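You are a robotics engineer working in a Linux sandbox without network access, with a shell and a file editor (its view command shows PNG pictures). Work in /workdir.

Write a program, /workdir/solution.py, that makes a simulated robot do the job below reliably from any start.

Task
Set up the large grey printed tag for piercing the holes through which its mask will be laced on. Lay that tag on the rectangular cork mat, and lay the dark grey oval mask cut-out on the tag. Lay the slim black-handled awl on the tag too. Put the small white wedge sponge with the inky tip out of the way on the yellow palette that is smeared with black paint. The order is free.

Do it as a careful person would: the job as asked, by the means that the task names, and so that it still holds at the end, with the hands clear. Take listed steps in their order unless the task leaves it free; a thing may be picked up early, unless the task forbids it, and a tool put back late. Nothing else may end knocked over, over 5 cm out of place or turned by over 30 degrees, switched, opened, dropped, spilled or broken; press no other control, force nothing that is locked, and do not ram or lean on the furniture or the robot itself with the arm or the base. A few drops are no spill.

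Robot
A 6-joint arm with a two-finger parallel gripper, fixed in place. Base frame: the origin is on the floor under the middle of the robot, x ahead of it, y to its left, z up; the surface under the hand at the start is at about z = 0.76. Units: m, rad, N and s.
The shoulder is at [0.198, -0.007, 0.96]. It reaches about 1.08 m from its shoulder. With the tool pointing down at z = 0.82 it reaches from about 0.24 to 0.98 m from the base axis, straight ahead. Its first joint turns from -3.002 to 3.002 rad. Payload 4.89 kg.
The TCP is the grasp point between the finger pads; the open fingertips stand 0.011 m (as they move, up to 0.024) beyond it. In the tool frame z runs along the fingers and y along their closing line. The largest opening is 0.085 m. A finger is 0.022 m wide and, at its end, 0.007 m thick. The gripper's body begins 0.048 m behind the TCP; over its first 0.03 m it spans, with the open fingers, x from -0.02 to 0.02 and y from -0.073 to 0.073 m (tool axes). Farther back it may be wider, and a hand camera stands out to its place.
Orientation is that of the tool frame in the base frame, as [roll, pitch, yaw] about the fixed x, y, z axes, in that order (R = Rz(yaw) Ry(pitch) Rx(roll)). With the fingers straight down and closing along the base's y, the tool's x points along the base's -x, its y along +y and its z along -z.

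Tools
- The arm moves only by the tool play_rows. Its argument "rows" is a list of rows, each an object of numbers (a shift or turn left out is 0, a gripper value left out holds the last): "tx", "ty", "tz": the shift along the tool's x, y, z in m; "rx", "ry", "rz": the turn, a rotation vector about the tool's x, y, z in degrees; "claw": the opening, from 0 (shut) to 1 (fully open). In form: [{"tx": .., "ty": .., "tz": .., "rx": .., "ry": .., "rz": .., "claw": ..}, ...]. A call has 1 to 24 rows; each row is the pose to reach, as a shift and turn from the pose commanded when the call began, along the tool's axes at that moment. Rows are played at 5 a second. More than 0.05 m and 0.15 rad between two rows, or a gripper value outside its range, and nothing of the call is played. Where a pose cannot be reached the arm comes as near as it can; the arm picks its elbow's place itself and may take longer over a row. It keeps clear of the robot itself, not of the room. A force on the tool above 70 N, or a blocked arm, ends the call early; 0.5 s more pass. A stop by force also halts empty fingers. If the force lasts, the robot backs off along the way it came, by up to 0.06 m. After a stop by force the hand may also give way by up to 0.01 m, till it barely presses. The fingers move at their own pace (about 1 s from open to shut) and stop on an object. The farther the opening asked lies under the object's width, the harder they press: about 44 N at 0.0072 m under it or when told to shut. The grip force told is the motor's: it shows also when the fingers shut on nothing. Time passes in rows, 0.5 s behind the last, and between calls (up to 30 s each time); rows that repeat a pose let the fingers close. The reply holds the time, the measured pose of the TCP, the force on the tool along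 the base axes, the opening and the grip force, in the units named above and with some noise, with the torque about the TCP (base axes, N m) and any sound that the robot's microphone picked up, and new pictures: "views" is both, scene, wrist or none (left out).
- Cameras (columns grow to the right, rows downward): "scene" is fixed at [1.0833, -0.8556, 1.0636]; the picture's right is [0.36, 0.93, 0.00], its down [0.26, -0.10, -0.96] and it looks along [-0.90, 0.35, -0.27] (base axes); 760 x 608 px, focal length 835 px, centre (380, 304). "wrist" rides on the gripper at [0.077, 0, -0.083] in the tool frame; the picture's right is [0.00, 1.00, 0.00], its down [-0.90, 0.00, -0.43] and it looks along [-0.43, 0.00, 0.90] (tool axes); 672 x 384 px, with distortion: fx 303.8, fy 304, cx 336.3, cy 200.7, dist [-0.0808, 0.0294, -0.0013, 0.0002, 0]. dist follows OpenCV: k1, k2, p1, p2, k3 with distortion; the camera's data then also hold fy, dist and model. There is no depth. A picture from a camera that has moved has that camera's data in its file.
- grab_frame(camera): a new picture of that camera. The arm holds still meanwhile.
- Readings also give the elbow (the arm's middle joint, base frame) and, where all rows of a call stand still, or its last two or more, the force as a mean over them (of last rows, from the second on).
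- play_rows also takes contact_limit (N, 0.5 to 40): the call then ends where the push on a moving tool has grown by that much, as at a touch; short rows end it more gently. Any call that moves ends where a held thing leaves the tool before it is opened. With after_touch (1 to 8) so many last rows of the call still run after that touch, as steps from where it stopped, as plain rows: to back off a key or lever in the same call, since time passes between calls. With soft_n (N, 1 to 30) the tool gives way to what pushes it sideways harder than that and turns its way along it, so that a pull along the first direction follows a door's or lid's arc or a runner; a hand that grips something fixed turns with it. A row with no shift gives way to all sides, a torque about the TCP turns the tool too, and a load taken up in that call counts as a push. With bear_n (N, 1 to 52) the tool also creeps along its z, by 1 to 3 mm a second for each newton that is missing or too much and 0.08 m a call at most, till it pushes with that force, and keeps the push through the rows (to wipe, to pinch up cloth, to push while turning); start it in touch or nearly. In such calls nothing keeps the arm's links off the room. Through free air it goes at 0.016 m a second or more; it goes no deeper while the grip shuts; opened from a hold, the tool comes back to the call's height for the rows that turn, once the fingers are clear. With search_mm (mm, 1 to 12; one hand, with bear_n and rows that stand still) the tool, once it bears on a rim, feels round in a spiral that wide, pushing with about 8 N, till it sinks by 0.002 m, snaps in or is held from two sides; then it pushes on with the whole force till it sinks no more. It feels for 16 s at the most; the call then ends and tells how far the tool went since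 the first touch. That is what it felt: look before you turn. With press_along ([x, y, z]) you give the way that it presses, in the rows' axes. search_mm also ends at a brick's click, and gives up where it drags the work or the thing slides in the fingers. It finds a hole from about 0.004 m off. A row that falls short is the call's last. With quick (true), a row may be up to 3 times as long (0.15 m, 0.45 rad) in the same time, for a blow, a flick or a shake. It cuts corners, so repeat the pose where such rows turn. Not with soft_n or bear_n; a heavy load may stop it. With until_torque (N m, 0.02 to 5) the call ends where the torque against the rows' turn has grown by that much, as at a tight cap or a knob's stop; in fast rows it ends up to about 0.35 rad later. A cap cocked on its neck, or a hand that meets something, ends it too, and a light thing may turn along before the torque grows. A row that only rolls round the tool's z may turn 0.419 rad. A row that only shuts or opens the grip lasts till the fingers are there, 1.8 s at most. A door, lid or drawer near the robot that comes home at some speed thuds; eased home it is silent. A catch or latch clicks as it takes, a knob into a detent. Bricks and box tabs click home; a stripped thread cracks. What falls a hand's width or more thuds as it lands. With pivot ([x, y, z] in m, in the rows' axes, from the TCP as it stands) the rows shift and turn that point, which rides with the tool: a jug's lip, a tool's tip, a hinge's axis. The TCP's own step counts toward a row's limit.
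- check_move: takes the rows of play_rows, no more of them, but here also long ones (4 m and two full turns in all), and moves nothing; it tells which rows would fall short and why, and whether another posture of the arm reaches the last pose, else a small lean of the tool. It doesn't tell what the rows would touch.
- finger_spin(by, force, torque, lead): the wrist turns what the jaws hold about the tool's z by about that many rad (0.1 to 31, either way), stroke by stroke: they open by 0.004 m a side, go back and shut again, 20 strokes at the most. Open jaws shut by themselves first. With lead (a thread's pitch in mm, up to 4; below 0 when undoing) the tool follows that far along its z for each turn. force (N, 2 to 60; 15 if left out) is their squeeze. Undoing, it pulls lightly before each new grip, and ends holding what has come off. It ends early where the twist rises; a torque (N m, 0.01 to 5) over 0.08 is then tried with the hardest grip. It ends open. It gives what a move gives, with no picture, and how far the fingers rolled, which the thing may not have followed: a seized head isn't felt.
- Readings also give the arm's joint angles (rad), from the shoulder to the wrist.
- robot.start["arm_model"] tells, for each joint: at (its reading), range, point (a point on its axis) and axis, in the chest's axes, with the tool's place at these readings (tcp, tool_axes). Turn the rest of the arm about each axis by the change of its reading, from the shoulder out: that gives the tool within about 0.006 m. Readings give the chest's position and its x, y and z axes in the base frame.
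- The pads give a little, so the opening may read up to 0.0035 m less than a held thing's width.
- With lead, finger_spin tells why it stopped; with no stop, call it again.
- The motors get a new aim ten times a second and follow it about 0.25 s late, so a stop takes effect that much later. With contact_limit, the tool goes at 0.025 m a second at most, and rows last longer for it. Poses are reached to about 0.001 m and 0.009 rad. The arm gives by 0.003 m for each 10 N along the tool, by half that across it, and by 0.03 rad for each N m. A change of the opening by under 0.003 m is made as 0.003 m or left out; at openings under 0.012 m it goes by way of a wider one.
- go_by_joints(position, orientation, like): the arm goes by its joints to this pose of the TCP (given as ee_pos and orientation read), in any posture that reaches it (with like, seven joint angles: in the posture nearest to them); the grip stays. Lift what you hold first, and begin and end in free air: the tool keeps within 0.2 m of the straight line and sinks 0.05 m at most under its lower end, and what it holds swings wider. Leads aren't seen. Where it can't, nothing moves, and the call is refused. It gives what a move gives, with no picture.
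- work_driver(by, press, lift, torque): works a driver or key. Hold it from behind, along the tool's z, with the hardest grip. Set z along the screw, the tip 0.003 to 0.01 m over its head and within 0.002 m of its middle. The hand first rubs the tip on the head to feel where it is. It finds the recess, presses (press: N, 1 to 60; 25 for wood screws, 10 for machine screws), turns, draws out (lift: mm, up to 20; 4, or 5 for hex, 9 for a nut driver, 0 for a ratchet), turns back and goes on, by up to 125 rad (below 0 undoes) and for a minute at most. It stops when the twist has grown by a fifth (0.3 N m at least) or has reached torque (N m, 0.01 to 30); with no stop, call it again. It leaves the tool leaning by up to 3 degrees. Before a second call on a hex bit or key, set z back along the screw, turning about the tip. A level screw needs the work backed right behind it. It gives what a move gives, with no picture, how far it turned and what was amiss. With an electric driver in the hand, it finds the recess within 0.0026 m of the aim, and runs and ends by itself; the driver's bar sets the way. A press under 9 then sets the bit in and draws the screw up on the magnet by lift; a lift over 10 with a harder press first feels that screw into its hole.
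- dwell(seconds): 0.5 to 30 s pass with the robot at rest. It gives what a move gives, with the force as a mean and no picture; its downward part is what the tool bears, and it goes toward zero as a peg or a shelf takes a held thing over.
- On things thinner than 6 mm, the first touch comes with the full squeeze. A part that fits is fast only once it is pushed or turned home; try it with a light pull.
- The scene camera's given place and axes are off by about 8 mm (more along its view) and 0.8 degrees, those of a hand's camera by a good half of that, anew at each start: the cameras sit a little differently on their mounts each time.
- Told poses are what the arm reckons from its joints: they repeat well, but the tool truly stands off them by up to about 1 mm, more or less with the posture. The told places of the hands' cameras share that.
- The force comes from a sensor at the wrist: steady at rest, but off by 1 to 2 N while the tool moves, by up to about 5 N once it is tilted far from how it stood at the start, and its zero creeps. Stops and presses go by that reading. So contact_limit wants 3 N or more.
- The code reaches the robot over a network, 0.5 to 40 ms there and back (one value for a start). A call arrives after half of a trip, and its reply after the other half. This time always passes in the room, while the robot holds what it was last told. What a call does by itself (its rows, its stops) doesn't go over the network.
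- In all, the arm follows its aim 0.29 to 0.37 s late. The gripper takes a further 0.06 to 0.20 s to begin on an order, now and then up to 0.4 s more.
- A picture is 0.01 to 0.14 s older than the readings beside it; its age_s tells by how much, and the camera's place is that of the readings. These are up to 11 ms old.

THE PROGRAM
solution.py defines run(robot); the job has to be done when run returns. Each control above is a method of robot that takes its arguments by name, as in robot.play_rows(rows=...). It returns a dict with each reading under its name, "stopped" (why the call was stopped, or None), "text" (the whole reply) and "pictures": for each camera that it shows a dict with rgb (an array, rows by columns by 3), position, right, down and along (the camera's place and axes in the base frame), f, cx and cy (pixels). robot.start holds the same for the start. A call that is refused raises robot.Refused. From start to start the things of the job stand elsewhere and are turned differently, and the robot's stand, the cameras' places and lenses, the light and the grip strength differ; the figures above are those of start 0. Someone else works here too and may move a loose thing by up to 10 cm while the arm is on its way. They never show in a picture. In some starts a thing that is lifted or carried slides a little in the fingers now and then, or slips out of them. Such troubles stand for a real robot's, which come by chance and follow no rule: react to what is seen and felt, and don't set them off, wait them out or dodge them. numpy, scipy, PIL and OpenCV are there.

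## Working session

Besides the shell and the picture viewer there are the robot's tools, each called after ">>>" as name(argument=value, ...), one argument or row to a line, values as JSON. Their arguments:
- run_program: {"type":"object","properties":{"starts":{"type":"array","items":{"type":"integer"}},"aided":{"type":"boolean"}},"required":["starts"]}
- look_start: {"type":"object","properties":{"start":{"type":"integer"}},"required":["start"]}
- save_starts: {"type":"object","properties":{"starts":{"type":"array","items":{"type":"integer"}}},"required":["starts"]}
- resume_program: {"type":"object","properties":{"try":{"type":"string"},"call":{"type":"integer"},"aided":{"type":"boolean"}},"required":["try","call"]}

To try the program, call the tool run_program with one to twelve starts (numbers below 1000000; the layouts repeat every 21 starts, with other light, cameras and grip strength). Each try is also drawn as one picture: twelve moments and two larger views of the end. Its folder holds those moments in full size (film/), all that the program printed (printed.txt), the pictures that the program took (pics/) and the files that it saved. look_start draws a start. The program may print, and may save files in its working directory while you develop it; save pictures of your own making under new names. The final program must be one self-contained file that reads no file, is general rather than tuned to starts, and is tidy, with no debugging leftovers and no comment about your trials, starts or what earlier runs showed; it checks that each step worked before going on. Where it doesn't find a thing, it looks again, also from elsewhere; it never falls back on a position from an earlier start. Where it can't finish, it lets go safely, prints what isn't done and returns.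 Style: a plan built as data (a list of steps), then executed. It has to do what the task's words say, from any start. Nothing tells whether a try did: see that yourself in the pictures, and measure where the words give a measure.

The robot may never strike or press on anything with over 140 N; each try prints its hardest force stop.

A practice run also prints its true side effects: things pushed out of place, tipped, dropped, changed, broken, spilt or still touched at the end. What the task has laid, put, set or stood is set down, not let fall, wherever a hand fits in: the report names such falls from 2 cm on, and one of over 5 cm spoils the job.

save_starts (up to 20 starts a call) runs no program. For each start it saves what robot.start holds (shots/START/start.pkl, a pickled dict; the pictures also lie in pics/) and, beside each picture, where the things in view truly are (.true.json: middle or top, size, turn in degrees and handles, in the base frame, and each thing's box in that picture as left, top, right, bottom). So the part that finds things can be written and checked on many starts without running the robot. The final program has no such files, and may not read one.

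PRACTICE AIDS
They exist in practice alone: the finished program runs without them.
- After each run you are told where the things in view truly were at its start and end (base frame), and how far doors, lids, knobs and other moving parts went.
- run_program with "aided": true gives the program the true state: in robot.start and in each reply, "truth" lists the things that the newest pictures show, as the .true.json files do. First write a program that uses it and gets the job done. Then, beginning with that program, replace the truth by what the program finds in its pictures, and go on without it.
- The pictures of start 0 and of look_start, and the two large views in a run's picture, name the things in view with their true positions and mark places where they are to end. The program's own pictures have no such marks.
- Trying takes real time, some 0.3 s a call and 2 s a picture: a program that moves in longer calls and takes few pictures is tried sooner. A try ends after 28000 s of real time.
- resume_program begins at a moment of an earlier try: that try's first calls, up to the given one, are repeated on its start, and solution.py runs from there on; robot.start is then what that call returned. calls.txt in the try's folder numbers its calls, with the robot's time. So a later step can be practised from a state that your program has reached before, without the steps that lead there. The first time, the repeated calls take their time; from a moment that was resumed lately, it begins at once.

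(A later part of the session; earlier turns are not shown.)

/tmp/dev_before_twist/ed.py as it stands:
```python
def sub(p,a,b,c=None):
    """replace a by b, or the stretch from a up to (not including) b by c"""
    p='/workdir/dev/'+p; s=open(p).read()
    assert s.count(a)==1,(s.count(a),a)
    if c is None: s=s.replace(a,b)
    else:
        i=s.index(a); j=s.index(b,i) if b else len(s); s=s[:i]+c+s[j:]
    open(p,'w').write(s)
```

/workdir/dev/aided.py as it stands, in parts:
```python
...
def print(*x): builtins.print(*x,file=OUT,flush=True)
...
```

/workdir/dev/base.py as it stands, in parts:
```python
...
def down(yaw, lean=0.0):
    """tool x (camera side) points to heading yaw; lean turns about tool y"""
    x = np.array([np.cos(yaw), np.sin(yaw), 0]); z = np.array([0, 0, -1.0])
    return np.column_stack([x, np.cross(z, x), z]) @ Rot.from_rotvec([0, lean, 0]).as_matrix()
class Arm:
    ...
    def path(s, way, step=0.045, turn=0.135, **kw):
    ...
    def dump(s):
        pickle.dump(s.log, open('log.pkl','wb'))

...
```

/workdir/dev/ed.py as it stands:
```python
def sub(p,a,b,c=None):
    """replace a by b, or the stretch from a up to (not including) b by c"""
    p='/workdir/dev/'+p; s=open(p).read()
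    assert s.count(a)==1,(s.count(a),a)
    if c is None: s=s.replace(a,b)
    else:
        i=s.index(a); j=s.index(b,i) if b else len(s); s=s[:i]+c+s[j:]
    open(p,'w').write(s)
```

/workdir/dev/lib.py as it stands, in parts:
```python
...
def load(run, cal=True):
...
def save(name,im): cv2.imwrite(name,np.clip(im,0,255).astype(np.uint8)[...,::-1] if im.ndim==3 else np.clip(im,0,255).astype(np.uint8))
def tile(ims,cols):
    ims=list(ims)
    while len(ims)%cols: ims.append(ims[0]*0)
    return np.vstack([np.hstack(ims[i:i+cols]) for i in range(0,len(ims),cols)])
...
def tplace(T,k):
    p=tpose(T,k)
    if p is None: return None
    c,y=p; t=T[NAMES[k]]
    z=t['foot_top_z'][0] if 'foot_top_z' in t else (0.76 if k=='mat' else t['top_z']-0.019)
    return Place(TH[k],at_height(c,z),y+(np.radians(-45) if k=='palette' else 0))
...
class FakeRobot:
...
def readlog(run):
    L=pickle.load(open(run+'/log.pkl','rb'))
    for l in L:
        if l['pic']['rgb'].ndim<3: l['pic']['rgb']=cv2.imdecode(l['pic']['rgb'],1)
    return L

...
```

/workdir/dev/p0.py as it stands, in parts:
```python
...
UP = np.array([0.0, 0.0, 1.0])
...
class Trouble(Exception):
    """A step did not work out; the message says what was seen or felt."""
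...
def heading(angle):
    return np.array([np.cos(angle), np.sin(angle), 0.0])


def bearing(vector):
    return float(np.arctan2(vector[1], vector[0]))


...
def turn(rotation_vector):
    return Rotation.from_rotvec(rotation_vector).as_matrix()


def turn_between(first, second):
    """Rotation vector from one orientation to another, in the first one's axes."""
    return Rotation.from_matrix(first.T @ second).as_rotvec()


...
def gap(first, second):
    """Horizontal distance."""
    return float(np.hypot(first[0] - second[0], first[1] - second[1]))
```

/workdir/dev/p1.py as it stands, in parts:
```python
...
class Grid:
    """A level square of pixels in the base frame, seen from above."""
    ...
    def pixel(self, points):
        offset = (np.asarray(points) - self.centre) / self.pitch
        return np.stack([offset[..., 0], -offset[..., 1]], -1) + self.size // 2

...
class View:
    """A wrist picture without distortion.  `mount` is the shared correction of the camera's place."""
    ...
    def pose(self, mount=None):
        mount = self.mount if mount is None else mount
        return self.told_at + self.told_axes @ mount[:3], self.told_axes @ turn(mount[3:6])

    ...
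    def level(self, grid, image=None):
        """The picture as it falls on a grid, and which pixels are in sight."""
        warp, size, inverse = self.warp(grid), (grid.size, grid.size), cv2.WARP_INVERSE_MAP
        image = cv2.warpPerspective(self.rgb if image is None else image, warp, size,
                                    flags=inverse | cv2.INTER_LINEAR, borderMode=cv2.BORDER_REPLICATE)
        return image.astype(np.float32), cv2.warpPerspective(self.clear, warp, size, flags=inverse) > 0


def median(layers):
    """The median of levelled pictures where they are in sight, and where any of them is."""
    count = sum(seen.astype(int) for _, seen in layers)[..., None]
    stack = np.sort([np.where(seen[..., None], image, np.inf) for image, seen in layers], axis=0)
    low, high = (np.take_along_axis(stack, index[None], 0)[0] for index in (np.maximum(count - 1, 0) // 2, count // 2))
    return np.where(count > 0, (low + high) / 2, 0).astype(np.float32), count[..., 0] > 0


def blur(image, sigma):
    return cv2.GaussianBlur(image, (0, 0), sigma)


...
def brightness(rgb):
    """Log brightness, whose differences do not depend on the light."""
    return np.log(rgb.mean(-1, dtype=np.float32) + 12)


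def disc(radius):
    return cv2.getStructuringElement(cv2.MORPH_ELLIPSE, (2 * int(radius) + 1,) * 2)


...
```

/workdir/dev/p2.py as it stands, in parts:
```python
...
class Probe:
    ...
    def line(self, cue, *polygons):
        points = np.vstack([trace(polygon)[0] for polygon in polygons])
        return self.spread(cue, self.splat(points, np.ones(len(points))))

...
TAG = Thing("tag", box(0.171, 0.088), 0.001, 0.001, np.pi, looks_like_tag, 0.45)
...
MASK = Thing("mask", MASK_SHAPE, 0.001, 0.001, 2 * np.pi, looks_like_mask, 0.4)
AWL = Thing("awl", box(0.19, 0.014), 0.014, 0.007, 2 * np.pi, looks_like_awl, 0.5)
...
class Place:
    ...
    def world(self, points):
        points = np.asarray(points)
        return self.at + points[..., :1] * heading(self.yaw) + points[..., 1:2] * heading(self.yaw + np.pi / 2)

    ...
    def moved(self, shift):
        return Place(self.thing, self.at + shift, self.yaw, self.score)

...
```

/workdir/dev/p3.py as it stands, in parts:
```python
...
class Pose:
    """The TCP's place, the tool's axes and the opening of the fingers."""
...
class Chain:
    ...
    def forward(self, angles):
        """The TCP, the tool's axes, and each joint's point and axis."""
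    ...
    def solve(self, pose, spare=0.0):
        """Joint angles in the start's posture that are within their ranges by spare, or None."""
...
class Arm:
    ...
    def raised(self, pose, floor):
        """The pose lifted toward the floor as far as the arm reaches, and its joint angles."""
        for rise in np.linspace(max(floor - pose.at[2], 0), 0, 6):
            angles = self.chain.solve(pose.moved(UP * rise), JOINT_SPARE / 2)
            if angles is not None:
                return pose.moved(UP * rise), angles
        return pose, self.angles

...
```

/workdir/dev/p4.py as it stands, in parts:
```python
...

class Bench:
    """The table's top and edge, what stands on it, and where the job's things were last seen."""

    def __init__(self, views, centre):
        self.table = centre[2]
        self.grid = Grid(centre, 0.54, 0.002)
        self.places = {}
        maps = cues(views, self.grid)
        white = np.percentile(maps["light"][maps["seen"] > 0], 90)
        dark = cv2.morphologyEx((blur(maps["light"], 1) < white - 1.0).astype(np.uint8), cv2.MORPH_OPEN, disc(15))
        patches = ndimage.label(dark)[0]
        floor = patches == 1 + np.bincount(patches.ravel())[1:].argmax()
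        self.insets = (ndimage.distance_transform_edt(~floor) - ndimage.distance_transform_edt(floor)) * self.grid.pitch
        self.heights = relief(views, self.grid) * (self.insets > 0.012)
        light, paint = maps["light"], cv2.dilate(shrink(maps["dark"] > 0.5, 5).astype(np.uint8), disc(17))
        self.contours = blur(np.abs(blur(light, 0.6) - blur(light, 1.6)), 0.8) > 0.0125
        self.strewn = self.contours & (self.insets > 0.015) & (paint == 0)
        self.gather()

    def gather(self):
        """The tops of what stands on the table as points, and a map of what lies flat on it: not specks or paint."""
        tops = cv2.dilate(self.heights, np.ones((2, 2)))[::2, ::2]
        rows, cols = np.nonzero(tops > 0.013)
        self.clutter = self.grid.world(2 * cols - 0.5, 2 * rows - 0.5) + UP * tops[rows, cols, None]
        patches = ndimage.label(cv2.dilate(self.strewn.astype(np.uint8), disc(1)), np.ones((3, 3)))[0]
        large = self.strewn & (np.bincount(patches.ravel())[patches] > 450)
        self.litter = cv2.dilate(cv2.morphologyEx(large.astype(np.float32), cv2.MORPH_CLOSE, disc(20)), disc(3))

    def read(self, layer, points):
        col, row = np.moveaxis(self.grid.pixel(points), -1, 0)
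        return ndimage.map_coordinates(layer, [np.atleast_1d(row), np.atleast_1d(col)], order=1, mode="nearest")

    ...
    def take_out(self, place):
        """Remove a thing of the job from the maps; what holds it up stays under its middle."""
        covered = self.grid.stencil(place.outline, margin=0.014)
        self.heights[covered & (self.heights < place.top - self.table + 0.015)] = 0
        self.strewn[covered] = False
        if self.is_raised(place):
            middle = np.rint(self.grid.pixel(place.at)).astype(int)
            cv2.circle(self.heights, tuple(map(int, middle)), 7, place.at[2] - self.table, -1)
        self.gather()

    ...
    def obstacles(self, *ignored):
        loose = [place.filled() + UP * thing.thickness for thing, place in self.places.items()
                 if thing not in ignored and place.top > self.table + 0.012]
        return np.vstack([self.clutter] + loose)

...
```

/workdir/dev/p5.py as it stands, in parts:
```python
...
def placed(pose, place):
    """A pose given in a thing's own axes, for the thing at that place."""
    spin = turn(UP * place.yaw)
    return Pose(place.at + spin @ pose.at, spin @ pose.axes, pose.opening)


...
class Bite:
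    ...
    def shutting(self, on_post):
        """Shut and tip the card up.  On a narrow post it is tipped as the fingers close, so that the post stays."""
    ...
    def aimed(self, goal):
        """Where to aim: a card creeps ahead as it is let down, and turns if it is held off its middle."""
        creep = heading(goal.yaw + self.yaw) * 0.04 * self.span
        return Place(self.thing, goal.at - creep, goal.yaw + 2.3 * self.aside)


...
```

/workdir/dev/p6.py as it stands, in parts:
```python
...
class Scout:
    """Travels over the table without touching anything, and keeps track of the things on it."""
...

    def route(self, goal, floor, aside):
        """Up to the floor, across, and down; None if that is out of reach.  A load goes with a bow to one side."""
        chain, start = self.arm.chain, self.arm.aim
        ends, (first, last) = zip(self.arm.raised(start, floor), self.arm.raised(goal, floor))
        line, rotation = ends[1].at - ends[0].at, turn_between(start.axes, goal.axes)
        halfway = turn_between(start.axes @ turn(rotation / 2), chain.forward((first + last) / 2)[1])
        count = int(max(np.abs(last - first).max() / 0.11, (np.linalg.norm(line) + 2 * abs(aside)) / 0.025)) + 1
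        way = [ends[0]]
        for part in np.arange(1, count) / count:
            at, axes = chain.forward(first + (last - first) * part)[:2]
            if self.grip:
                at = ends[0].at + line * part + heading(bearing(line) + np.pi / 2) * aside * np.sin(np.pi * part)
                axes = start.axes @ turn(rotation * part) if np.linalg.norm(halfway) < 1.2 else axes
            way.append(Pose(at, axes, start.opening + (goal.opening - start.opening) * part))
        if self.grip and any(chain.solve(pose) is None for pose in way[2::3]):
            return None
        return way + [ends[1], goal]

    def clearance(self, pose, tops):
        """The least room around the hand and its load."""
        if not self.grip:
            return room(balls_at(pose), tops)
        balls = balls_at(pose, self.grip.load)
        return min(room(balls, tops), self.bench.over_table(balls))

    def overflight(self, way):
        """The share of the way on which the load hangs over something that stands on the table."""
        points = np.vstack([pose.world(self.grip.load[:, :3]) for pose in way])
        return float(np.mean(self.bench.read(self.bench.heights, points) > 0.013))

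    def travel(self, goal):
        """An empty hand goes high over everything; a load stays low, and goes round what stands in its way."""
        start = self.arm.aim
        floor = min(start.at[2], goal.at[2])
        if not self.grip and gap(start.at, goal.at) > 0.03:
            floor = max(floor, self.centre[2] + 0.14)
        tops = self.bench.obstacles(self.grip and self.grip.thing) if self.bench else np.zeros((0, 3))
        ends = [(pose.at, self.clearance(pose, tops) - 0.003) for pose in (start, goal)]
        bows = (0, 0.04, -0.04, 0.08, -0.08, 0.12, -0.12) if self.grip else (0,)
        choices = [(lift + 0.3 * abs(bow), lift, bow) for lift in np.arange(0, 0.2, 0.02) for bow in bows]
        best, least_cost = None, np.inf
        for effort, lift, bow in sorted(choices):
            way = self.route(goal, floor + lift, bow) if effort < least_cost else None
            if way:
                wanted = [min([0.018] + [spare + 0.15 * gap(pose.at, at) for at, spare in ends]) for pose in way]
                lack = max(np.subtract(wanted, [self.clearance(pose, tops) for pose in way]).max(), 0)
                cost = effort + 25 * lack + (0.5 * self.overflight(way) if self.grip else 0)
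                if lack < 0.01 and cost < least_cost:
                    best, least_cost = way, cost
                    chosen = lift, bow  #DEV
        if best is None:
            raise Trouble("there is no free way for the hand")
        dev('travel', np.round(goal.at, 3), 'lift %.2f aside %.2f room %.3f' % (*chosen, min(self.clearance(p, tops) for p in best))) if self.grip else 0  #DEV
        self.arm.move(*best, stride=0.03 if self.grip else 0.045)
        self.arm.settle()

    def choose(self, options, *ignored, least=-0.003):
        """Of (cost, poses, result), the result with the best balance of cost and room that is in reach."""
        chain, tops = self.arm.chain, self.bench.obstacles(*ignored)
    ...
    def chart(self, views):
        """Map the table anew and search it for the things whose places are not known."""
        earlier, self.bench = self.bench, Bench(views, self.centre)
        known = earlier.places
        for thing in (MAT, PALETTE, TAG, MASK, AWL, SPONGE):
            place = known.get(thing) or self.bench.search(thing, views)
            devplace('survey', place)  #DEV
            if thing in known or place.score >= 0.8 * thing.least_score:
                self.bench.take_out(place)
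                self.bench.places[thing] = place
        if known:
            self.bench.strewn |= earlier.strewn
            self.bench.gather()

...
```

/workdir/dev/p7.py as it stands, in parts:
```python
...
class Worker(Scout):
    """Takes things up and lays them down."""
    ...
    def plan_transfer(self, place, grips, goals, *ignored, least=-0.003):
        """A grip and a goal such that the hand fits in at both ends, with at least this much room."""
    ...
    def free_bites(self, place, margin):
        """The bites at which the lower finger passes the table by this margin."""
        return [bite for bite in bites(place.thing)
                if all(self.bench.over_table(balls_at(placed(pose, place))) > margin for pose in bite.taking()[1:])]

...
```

View /tmp/t.png

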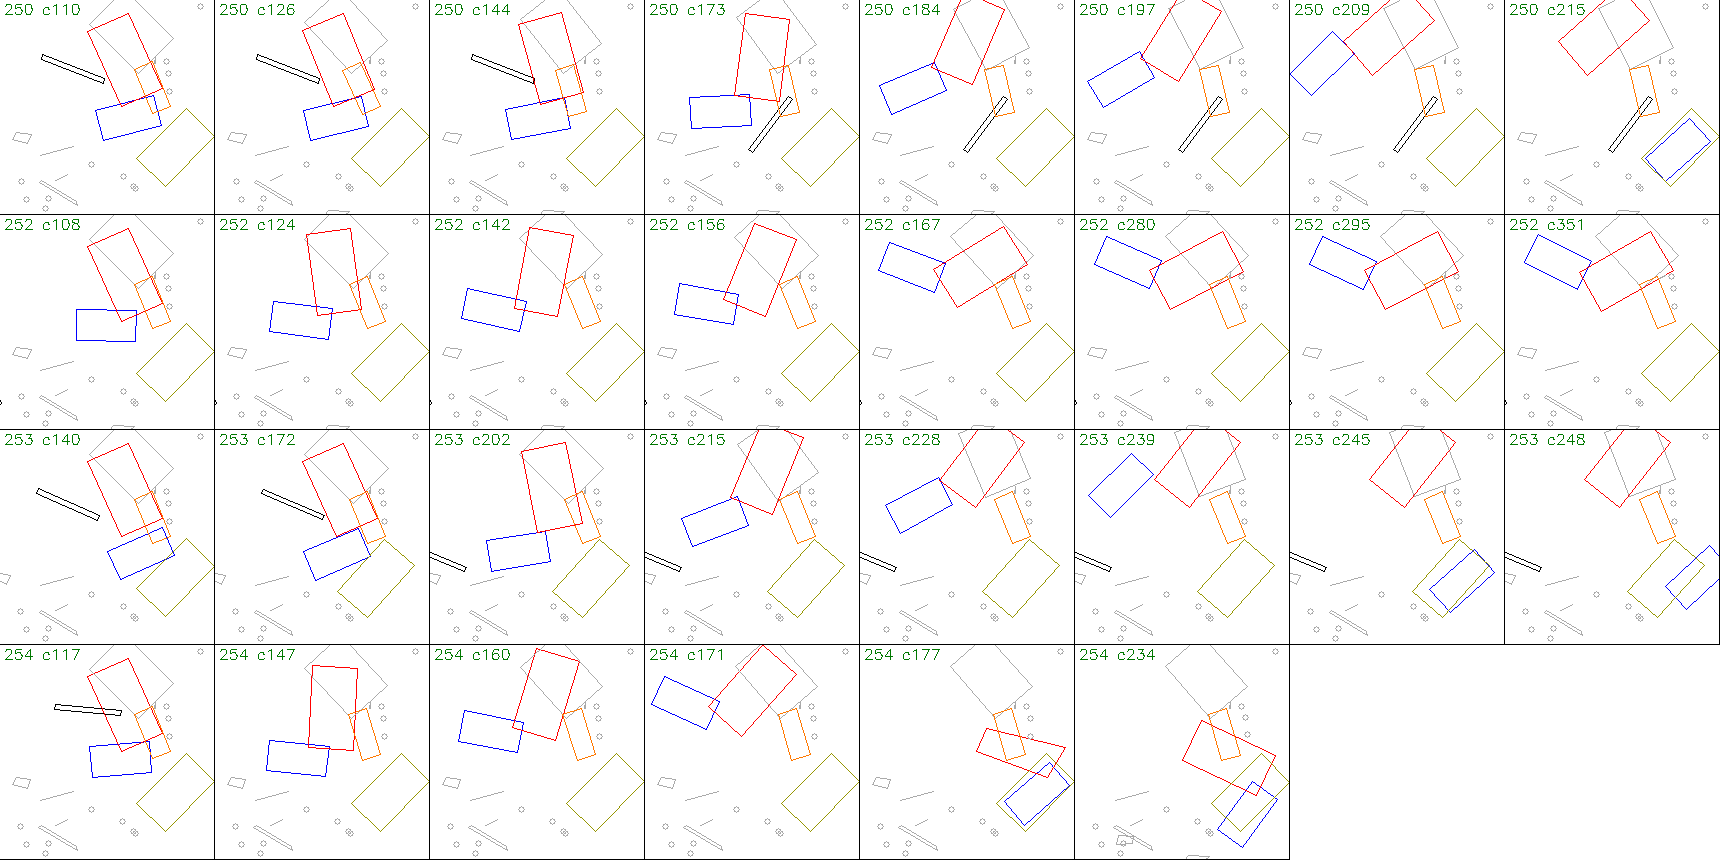

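```bash
cd /workdir && ls /tmp/faint.pkl && cat > /tmp/f.py <<'E'
exec(open('/workdir/dev/lib.py').read())
def hairlines(light):
    ridge=np.clip(blur(light,1.3)-blur(light,0.6),-0.01,0.01); best=0
    for a in np.radians(np.arange(0,180,6)):
        k=np.zeros((31,31),np.float32); d=np.rint(16*14*np.array([np.cos(a),np.sin(a)])).astype(int)
        k8=np.zeros((31,31),np.uint8); cv2.line(k8,tuple((240-d).tolist()),tuple((240+d).tolist()),255,1,cv2.LINE_AA,4); k=k8/k8.sum()
        best=np.maximum(best,cv2.filter2D(ridge,-1,k))
    return best
ims=[]
for run,c,rgb,st in pickle.load(open('/tmp/faint.pkl','rb')):
    g=Grid(c,0.54,0.002); light=brightness(rgb)
    d=hairlines(light)
    K=np.array(st['corners']); A,B,C=K[2],K[3],K[0]
    on=lambda P,Q:np.median([max(ndimage.map_coordinates(d,g.pixel(P+(Q-P)*t+np.array([dx,dy,0]))[::-1,None],order=1)[0] for dx in(-.002,0,.002) for dy in (-.002,0,.002)) for t in np.linspace(.05,.3,8)])
    x,y=np.rint(g.pixel(np.array(st['centre']))).astype(int)
    print(run,'%.4f %.4f'%(on(B,A),on(B,C)),'wrinkles %.4f bare %.4f'%(d[y-15:y+10,x-105:x-60].max(),d[y+80:y+100,x-5:x+20].max()))
    im=np.dstack([255*(d>0.004),255*(d>0.0025),255*(d>0.0015)]).astype(np.uint8)
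    ims.append(cv2.resize(im[y-60:y+120,x-110:x+70],None,fx=1.5,fy=1.5))
save('/tmp/t.png',tile(ims,5))
E
python3 /tmp/f.py
```

```text
/tmp/faint.pkl
047_start173 0.0037 0.0041 wrinkles 0.0026 bare 0.0018
047_start175 0.0057 0.0052 wrinkles 0.0043 bare 0.0019
047_start176 0.0060 0.0059 wrinkles 0.0044 bare 0.0018
047_start177 0.0057 0.0055 wrinkles 0.0038 bare 0.0020
047_start178 0.0066 0.0064 wrinkles 0.0043 bare 0.0021
047_start180 0.0068 0.0061 wrinkles 0.0046 bare 0.0024
047_start181 0.0064 0.0059 wrinkles 0.0041 bare 0.0020
047_start182 0.0058 0.0047 wrinkles 0.0042 bare 0.0019
038_start168 0.0060 0.0053 wrinkles 0.0045 bare 0.0020
038_start166 0.0055 0.0054 wrinkles 0.0047 bare 0.0026
```

View /tmp/t.png

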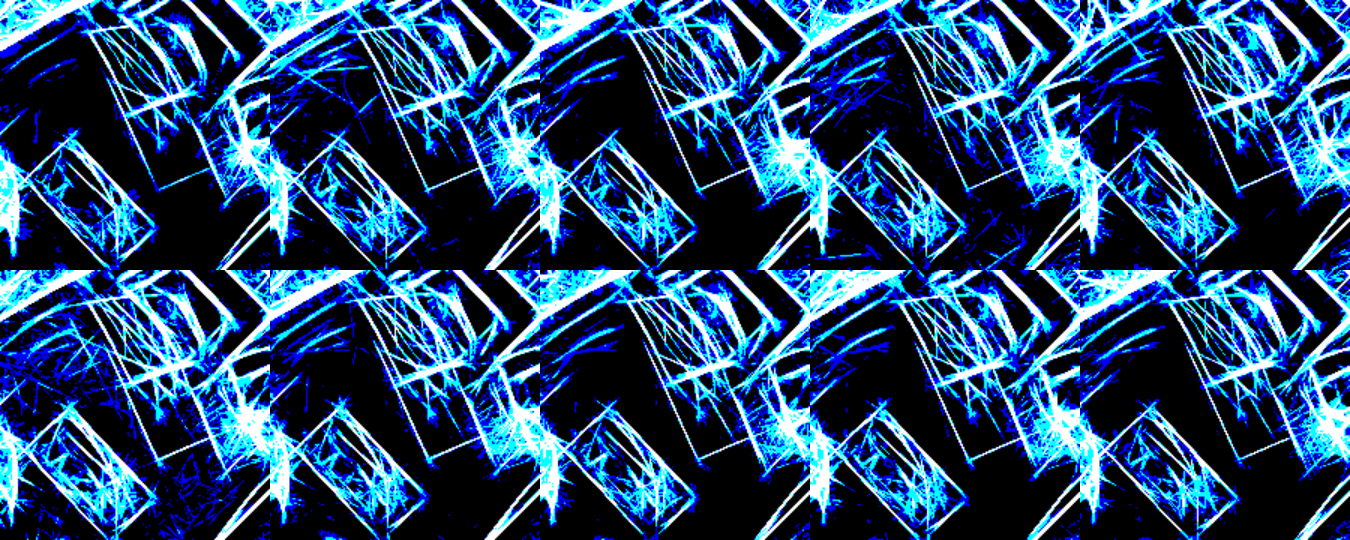

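```bash
cd /workdir && cat > dev/benches.py <<'E'
"""cache: cue maps, insets, heights and true places of many surveys"""
exec(open('/workdir/dev/lib.py').read())
cv2.setNumThreads(1)
os.makedirs('/workdir/dev/cache',exist_ok=True)
for run in sys.argv[1:]:
    L=readlog('/workdir/runs/'+run); mount=L[-1]['mount']; S=[l for l in L if l['tag']=='survey']
    V=[View(l['pic'],mount,l['opening']) for l in S]
    c=Scout(FakeRobot(int(run.split('start')[1]))).centre
    g=Grid(c,0.54,0.002); rgb,seen=median([v.level(g) for v in V]); maps=cues(V,g); T={}
    for l in S: T.update({t['name']:t for t in l['truth'] if not (t['name'] in ('printed tag','paint palette') and 'top' in t) and not (t['name']=='cork piercing mat' and 'centre' in t)})
    pickle.dump(dict(c=c,rgb=np.clip(rgb,0,255).astype(np.uint8),maps={k:maps[k] for k in ('light','seen','dark','grey')},relief=relief(V,g),T=T),open('/workdir/dev/cache/%s.pkl'%run[-3:],'wb'))
E
cat >> dev/lib.py <<'E'

def cached(n):
    """Worker with a bench from the cache, things at their true places"""
    global cues,relief
    d=pickle.load(open('/workdir/dev/cache/%s.pkl'%n,'rb')); keep=cues,relief
    cues,relief=(lambda v,g:d['maps']),(lambda v,g:d['relief'].copy())
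    w=Worker(FakeRobot(int(n))); w.bench=b=Bench([],d['c']); cues,relief=keep
    for k in ('mat','palette','tag','mask','awl','sponge'):
        p=tplace(d['T'],k); p.at[2]=0.803 if k=='mask' else 0.76
        b.take_out(p); b.places[p.thing]=p
    return w,d
E
(python3 dev/benches.py 047_start173 047_start175 047_start176 047_start177 047_start178 047_start180 047_start181 047_start182 038_start168 038_start166 > /tmp/a.txt 2>&1 &
python3 dev/benches.py 062_start250 062_start251 062_start252 062_start253 062_start254 062_start255 038_start179 038_start183 038_start185 037_start160 > /tmp/b.txt 2>&1; wait); cat /tmp/a.txt /tmp/b.txt; ls dev/cache
```

```text
160.pkl
166.pkl
168.pkl
173.pkl
175.pkl
176.pkl
177.pkl
178.pkl
179.pkl
180.pkl
181.pkl
182.pkl
183.pkl
185.pkl
250.pkl
251.pkl
252.pkl
253.pkl
254.pkl
255.pkl
```

```bash
cd /workdir && cat > /tmp/f.py <<'E'
exec(open('/workdir/dev/lib.py').read())
def lines(ridge,clip):
    ridge=np.clip(ridge,-clip,clip); best=0
    for a in np.radians(np.arange(0,180,6)):
        d=np.rint(16*14*np.array([np.cos(a),np.sin(a)])).astype(int)
        k8=np.zeros((31,31),np.uint8); cv2.line(k8,tuple((240-d).tolist()),tuple((240+d).tolist()),255,1,cv2.LINE_AA,4)
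        best=np.maximum(best,cv2.filter2D(ridge,-1,k8/k8.sum()))
    return best
B=lambda l,s:blur(l,s) if s else l
for name,f,clip in [('1.3-.6',lambda l:B(l,1.3)-B(l,.6),.01),('1-0',lambda l:B(l,1)-l,.015),('1-0 -.5',lambda l:B(l,1)-l-0.5*(B(l,2.2)-B(l,1)),.015),('1-0 -1',lambda l:B(l,1)-l-(B(l,2.2)-B(l,1)),.015),('1-.5 -.5',lambda l:B(l,1)-B(l,.5)-.5*(B(l,2.2)-B(l,1)),.01)]:
  R=[]
  for fn in sorted(glob.glob('/workdir/dev/cache/*.pkl')):
    D=pickle.load(open(fn,'rb')); g=Grid(D['c'],0.54,0.002); st=D['T']['leaf stencil']
    d=lines(f(D['maps']['light']),clip)
    K=np.array(st['corners']); A,Bq,C=K[2],K[3],K[0]
    on=lambda P,Q:np.median([max(ndimage.map_coordinates(d,g.pixel(P+(Q-P)*t+np.array([dx,dy,0]))[::-1,None],order=0)[0] for dx in(-.002,0,.002) for dy in (-.002,0,.002)) for t in np.linspace(.05,.3,8)])
    x,y=np.rint(g.pixel(np.array(st['centre']))).astype(int)
    R.append([min(on(Bq,A),on(Bq,C)),d[y-10:y+10,x-100:x-60].max(),d[y+80:y+100,x-5:x+20].max()])
  R=np.array(R)*1000; print(name,'line',np.sort(R[:,0])[[0,1,2,10]].round(1),'wrinkle',np.sort(R[:,1])[[10,-2,-1]].round(1),'bare',np.sort(R[:,2])[[10,-2,-1]].round(1))
E
python3 /tmp/f.py
```

```text
1.3-.6 line [4.4 6.4 6.4 7. ] wrinkle [4.1 4.7 4.9] bare [2.1 2.7 2.9]
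1-0 line [5.2 5.4 5.7 7.4] wrinkle [4.3 4.9 5.2] bare [3.2 3.8 4.2]
1-0 -.5 line [3.3 3.9 4.  5.9] wrinkle [3.4 4.  4.3] bare [8.3 8.8 8.9]
1-0 -1 line [1.2 2.3 2.9 3.9] wrinkle [4.2 4.5 4.6] bare [ 9.5  9.9 10.3]
1-.5 -.5 line [1.6 2.8 2.8 3.8] wrinkle [2.2 2.5 2.6] bare [5.9 6.2 6.3]
```

```bash
cd /workdir && python3 - <<'E'
import sys; sys.path.insert(0,'dev')
from ed import sub
sub('p4.py','''class Bench:
''','''def hairlines(light):
    """Long, straight and faintly dark lines, such as the rim of a clear film."""
    ridge, found = np.clip(blur(light, 1.3) - blur(light, 0.6), -0.01, 0.01), False
    for angle in np.radians(np.arange(0, 180, 6)):
        ends = np.rint(16 * (15 + np.outer([-14, 14], heading(angle)[:2]))).astype(np.int32)
        kernel = cv2.polylines(np.zeros((31, 31), np.uint8), [ends], False, 255, 1, cv2.LINE_AA, 4)
        found |= cv2.filter2D(ridge, -1, kernel / kernel.sum()) > 0.0035
    return found


class Bench:
''')
sub('p4.py','''        self.contours = blur(np.abs(blur(light, 0.6) - blur(light, 1.6)), 0.8) > 0.0125
        self.strewn = self.contours & (self.insets > 0.015) & (paint == 0)
''','''        contrast = blur(np.abs(blur(light, 0.6) - blur(light, 1.6)), 0.8)
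        self.contours = contrast > 0.0125
        on_paper = (self.contours | hairlines(light)) & (maps["grey"] > 0.1)
        self.strewn = (on_paper | (contrast > 0.04)) & (self.insets > 0.015) & (paint == 0)
''')
E
cat > dev/litter.py <<'E'
exec(open('/workdir/dev/lib.py').read())
ims=[]
for fn in sorted(glob.glob('/workdir/dev/cache/*.pkl')):
    w,d=cached(fn[-7:-4]); b=w.bench; im=d['rgb'].astype(np.float32); st=d['T']['leaf stencil']
    im=im*(1-0.35*b.litter[...,None])+0.35*b.litter[...,None]*[0,0,255]; im[b.strewn]=(255,0,255); im=im.astype(np.uint8)
    cv2.polylines(im,[np.rint(b.grid.pixel(np.array(st['corners']))).astype(np.int32)],True,(0,255,0))
    x,y=np.rint(b.grid.pixel(np.array(st['centre']))).astype(int); im=im[y-30:y+190,x-190:x+110].copy(); cv2.putText(im,fn[-7:-4],(3,14),0,0.5,(255,255,255),1); ims.append(im)
save('/tmp/t.png',tile(ims,5))
E
python3 dev/litter.py
```

```text
(no output)
```

View /tmp/t.png

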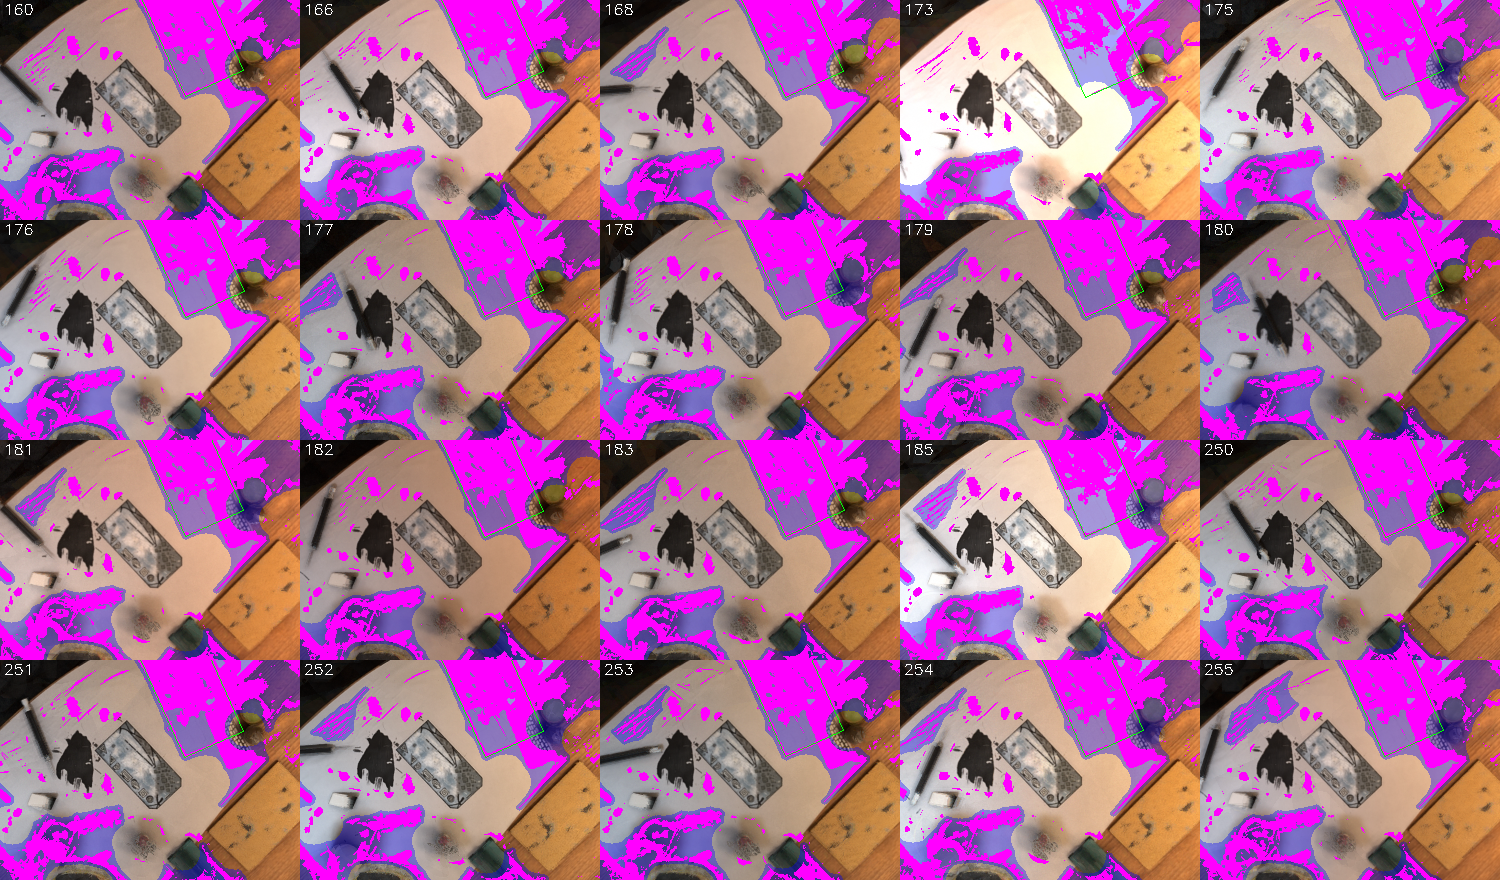

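```bash
cd /workdir && python3 - <<'E'
import sys; sys.path.insert(0,'dev')
from ed import sub
sub('p4.py','''        on_paper = (self.contours''','''        self.gather()

    def gather''','''        on_paper = maps["grey"] > 0.1
        marks = np.maximum(contrast > np.where(on_paper, 0.0125, 0.04), 0.01 * (hairlines(light) & on_paper))
        self.strewn = marks * ((self.insets > 0.015) & (paint == 0))
''')
sub('p4.py','''        patches = ndimage.label(cv2.dilate(self.strewn''','''    def read(''','''        patches = ndimage.label(cv2.dilate(np.uint8(self.strewn > 0), disc(1)), np.ones((3, 3)))[0]
        large = (self.strewn > 0) & (np.bincount(patches.ravel(), self.strewn.ravel())[patches] > 350)
        self.litter = cv2.dilate(cv2.morphologyEx(large.astype(np.float32), cv2.MORPH_CLOSE, disc(20)), disc(3))
        self.perils = blur(self.litter + 2 * cv2.dilate(np.float32(self.heights > 0.007), disc(10)), 6)

''')
sub('p4.py','self.strewn[covered] = False','self.strewn[covered] = 0')
sub('p6.py','self.bench.strewn |= earlier.strewn','self.bench.strewn = np.maximum(self.bench.strewn, earlier.strewn)')
sub('p6.py','''    def route(self, goal, floor, aside):''','''    def clearance(''','''    def route(self, goal, floor, aside, late):
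        """Up to the floor, across, and down.  A load goes with a bow to one side, and may do its turning late."""
        chain, start = self.arm.chain, self.arm.aim
        ends, (first, last) = zip(self.arm.raised(start, floor), self.arm.raised(goal, floor))
        middle = self.grip.load[:, :3].mean(0) if self.grip else np.zeros(3)
        line, rotation = ends[1].world(middle) - ends[0].world(middle), turn_between(start.axes, goal.axes)
        halfway = turn_between(start.axes @ turn(rotation / 2), chain.forward((first + last) / 2)[1])
        count = int(max(np.abs(last - first).max() * late ** 0.5 / 0.11, (np.linalg.norm(line) + 2 * abs(aside)) / 0.025))
        way = [ends[0]]
        for part in np.arange(1, count + 1) / (count + 1):
            at, axes = chain.forward(first + (last - first) * part ** late)[:2]
            if self.grip:
                axes = start.axes @ turn(rotation * part ** late) if np.linalg.norm(halfway) < 1.2 else axes
                bow = heading(bearing(line) + np.pi / 2) * aside * np.sin(np.pi * part)
                at = ends[0].world(middle) + line * part + bow - axes @ middle
            way.append(Pose(at, axes, start.opening + (goal.opening - start.opening) * part))
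        return way + [ends[1], goal]

''')
sub('p6.py','''    def overflight(self, way):''','''        if best is None:
            raise Trouble("there is no free way''','''    def overflight(self, way):
        """The cost of the load's hanging over what stands on the table; a card also has to keep off the litter."""
        bench, points = self.bench, np.array([pose.world(self.grip.load[:, :3]) for pose in way])
        if isinstance(self.grip, Bite):
            return 0.4 * float(bench.read(bench.perils, points).max(1).mean())
        return 0.5 * float(np.mean(bench.read(bench.heights, points) > 0.013))

    def travel(self, goal):
        """An empty hand goes high over everything; a load stays low, and goes round what stands in its way."""
        start = self.arm.aim
        floor = min(start.at[2], goal.at[2])
        if not self.grip and gap(start.at, goal.at) > 0.03:
            floor = max(floor, self.centre[2] + 0.14)
        tops = self.bench.obstacles(self.grip and self.grip.thing) if self.bench else np.zeros((0, 3))
        ends = [(pose.at, self.clearance(pose, tops) - 0.003) for pose in (start, goal)]
        shapes = {(0, 1): 0}
        if self.grip:
            lates = (1, 2.5, 5) if isinstance(self.grip, Bite) else (1,)
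            shapes = {(bow, late): 0.3 * abs(bow) + 0.002 * late + self.overflight(self.route(goal, floor, bow, late))
                      for bow in np.arange(-6, 7) * 0.02 for late in lates}
        choices = [(lift + effort, lift, shape) for lift in np.arange(0, 0.2, 0.02) for shape, effort in shapes.items()]
        best, least_cost = None, np.inf
        for effort, lift, shape in sorted(choices):
            if effort >= least_cost:
                break
            way = self.route(goal, floor + lift, *shape)
            wanted = [min([0.018] + [spare + 0.15 * gap(pose.at, at) for at, spare in ends]) for pose in way]
            lack = max(np.subtract(wanted, [self.clearance(pose, tops) for pose in way]).max(), 0)
            if lack < 0.01 and effort + 25 * lack < least_cost:
                if not self.grip or all(self.arm.chain.solve(pose) is not None for pose in way[2:-1:2]):
                    best, least_cost = way, effort + 25 * lack
                    chosen = shape[1], lift, shape[0]  #DEV
''')
sub('p6.py',"'lift %.2f aside %.2f room %.3f'","'late %.1f lift %.2f aside %.2f room %.3f'")
E
cat > dev/carry.py <<'E'
exec(open('/workdir/dev/lib.py').read())
ims=[]
for n in sys.argv[1:]:
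    w,d=cached(n); b=w.bench; st=d['T']['leaf stencil']
    im=d['rgb'].astype(np.float32); a=0.25*np.minimum(b.perils,2)[...,None]; im=cv2.resize((im*(1-a)+a*[255,0,255]).astype(np.uint8),None,fx=1.6,fy=1.6)
    px=lambda P:np.rint(b.grid.pixel(P)*1.6).astype(np.int32)
    cv2.polylines(im,[px(np.array(st['corners']))],True,(255,0,0))
    got=[]; w.arm.move=lambda *way,**k:got.append(way); w.arm.settle=lambda:0
    t=b.places[TAG]; u=heading(t.yaw)*np.sign(heading(t.yaw)[1]); b.places[TAG]=t.moved(u*0.208); b.places.pop(AWL)
    for thing,goals,col in ((TAG,square_on_mat,(0,130,0)),(MASK,on_far_half,(0,0,255))):
        place=b.places[thing]; w.grip=None
        grip,goal=w.plan_transfer(place,w.free_bites(place,0.004),list(goals(w))); w.grip=grip
        w.arm.aim=placed(grip.shutting(thing is MASK)[-1],place).moved(UP*0.028); t0=time.time()
        w.travel(placed(grip.carrying,grip.aimed(goal)).moved(UP*0.025)); print(n,thing.name,'%.1fs'%(time.time()-t0)); b.places[thing]=goal
        for p in got[-1][::3]: cv2.polylines(im,[cv2.convexHull(px(p.world(grip.load[:,:3])))],True,col)
    x,y=px(np.array(st['centre'])); ims.append(im[y-50:y+310,x-270:x+210])
save('/tmp/t.png',tile(ims,3))
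E
python3 dev/carry.py 173 176 251 254 255 185 2>&1 | paste - - | cut -c1-110
```

```text
travel [ 0.607 -0.622  0.857] late 5.0 lift 0.00 aside -0.04 room 0.026	173 tag 0.3s
travel [ 0.694 -0.605  0.85 ] late 1.0 lift 0.02 aside 0.10 room 0.023	173 mask 0.3s
travel [ 0.678 -0.622  0.857] late 2.5 lift 0.00 aside -0.06 room 0.026	176 tag 0.3s
travel [ 0.721 -0.637  0.85 ] late 2.5 lift 0.00 aside 0.10 room 0.018	176 mask 0.2s
travel [ 0.607 -0.551  0.857] late 5.0 lift 0.00 aside -0.04 room 0.026	251 tag 0.3s
travel [ 0.66  -0.577  0.85 ] late 1.0 lift 0.00 aside 0.08 room 0.018	251 mask 0.3s
travel [ 0.678 -0.622  0.857] late 2.5 lift 0.00 aside -0.06 room 0.026	254 tag 0.2s
travel [ 0.758 -0.6    0.85 ] late 1.0 lift 0.02 aside 0.10 room 0.024	254 mask 0.3s
travel [ 0.607 -0.622  0.857] late 2.5 lift 0.00 aside -0.06 room 0.026	255 tag 0.2s
travel [ 0.687 -0.6    0.85 ] late 1.0 lift 0.02 aside 0.10 room 0.023	255 mask 0.3s
travel [ 0.607 -0.622  0.857] late 2.5 lift 0.00 aside -0.06 room 0.026	185 tag 0.3s
travel [ 0.694 -0.605  0.85 ] late 1.0 lift 0.02 aside 0.10 room 0.023	185 mask 0.4s
```

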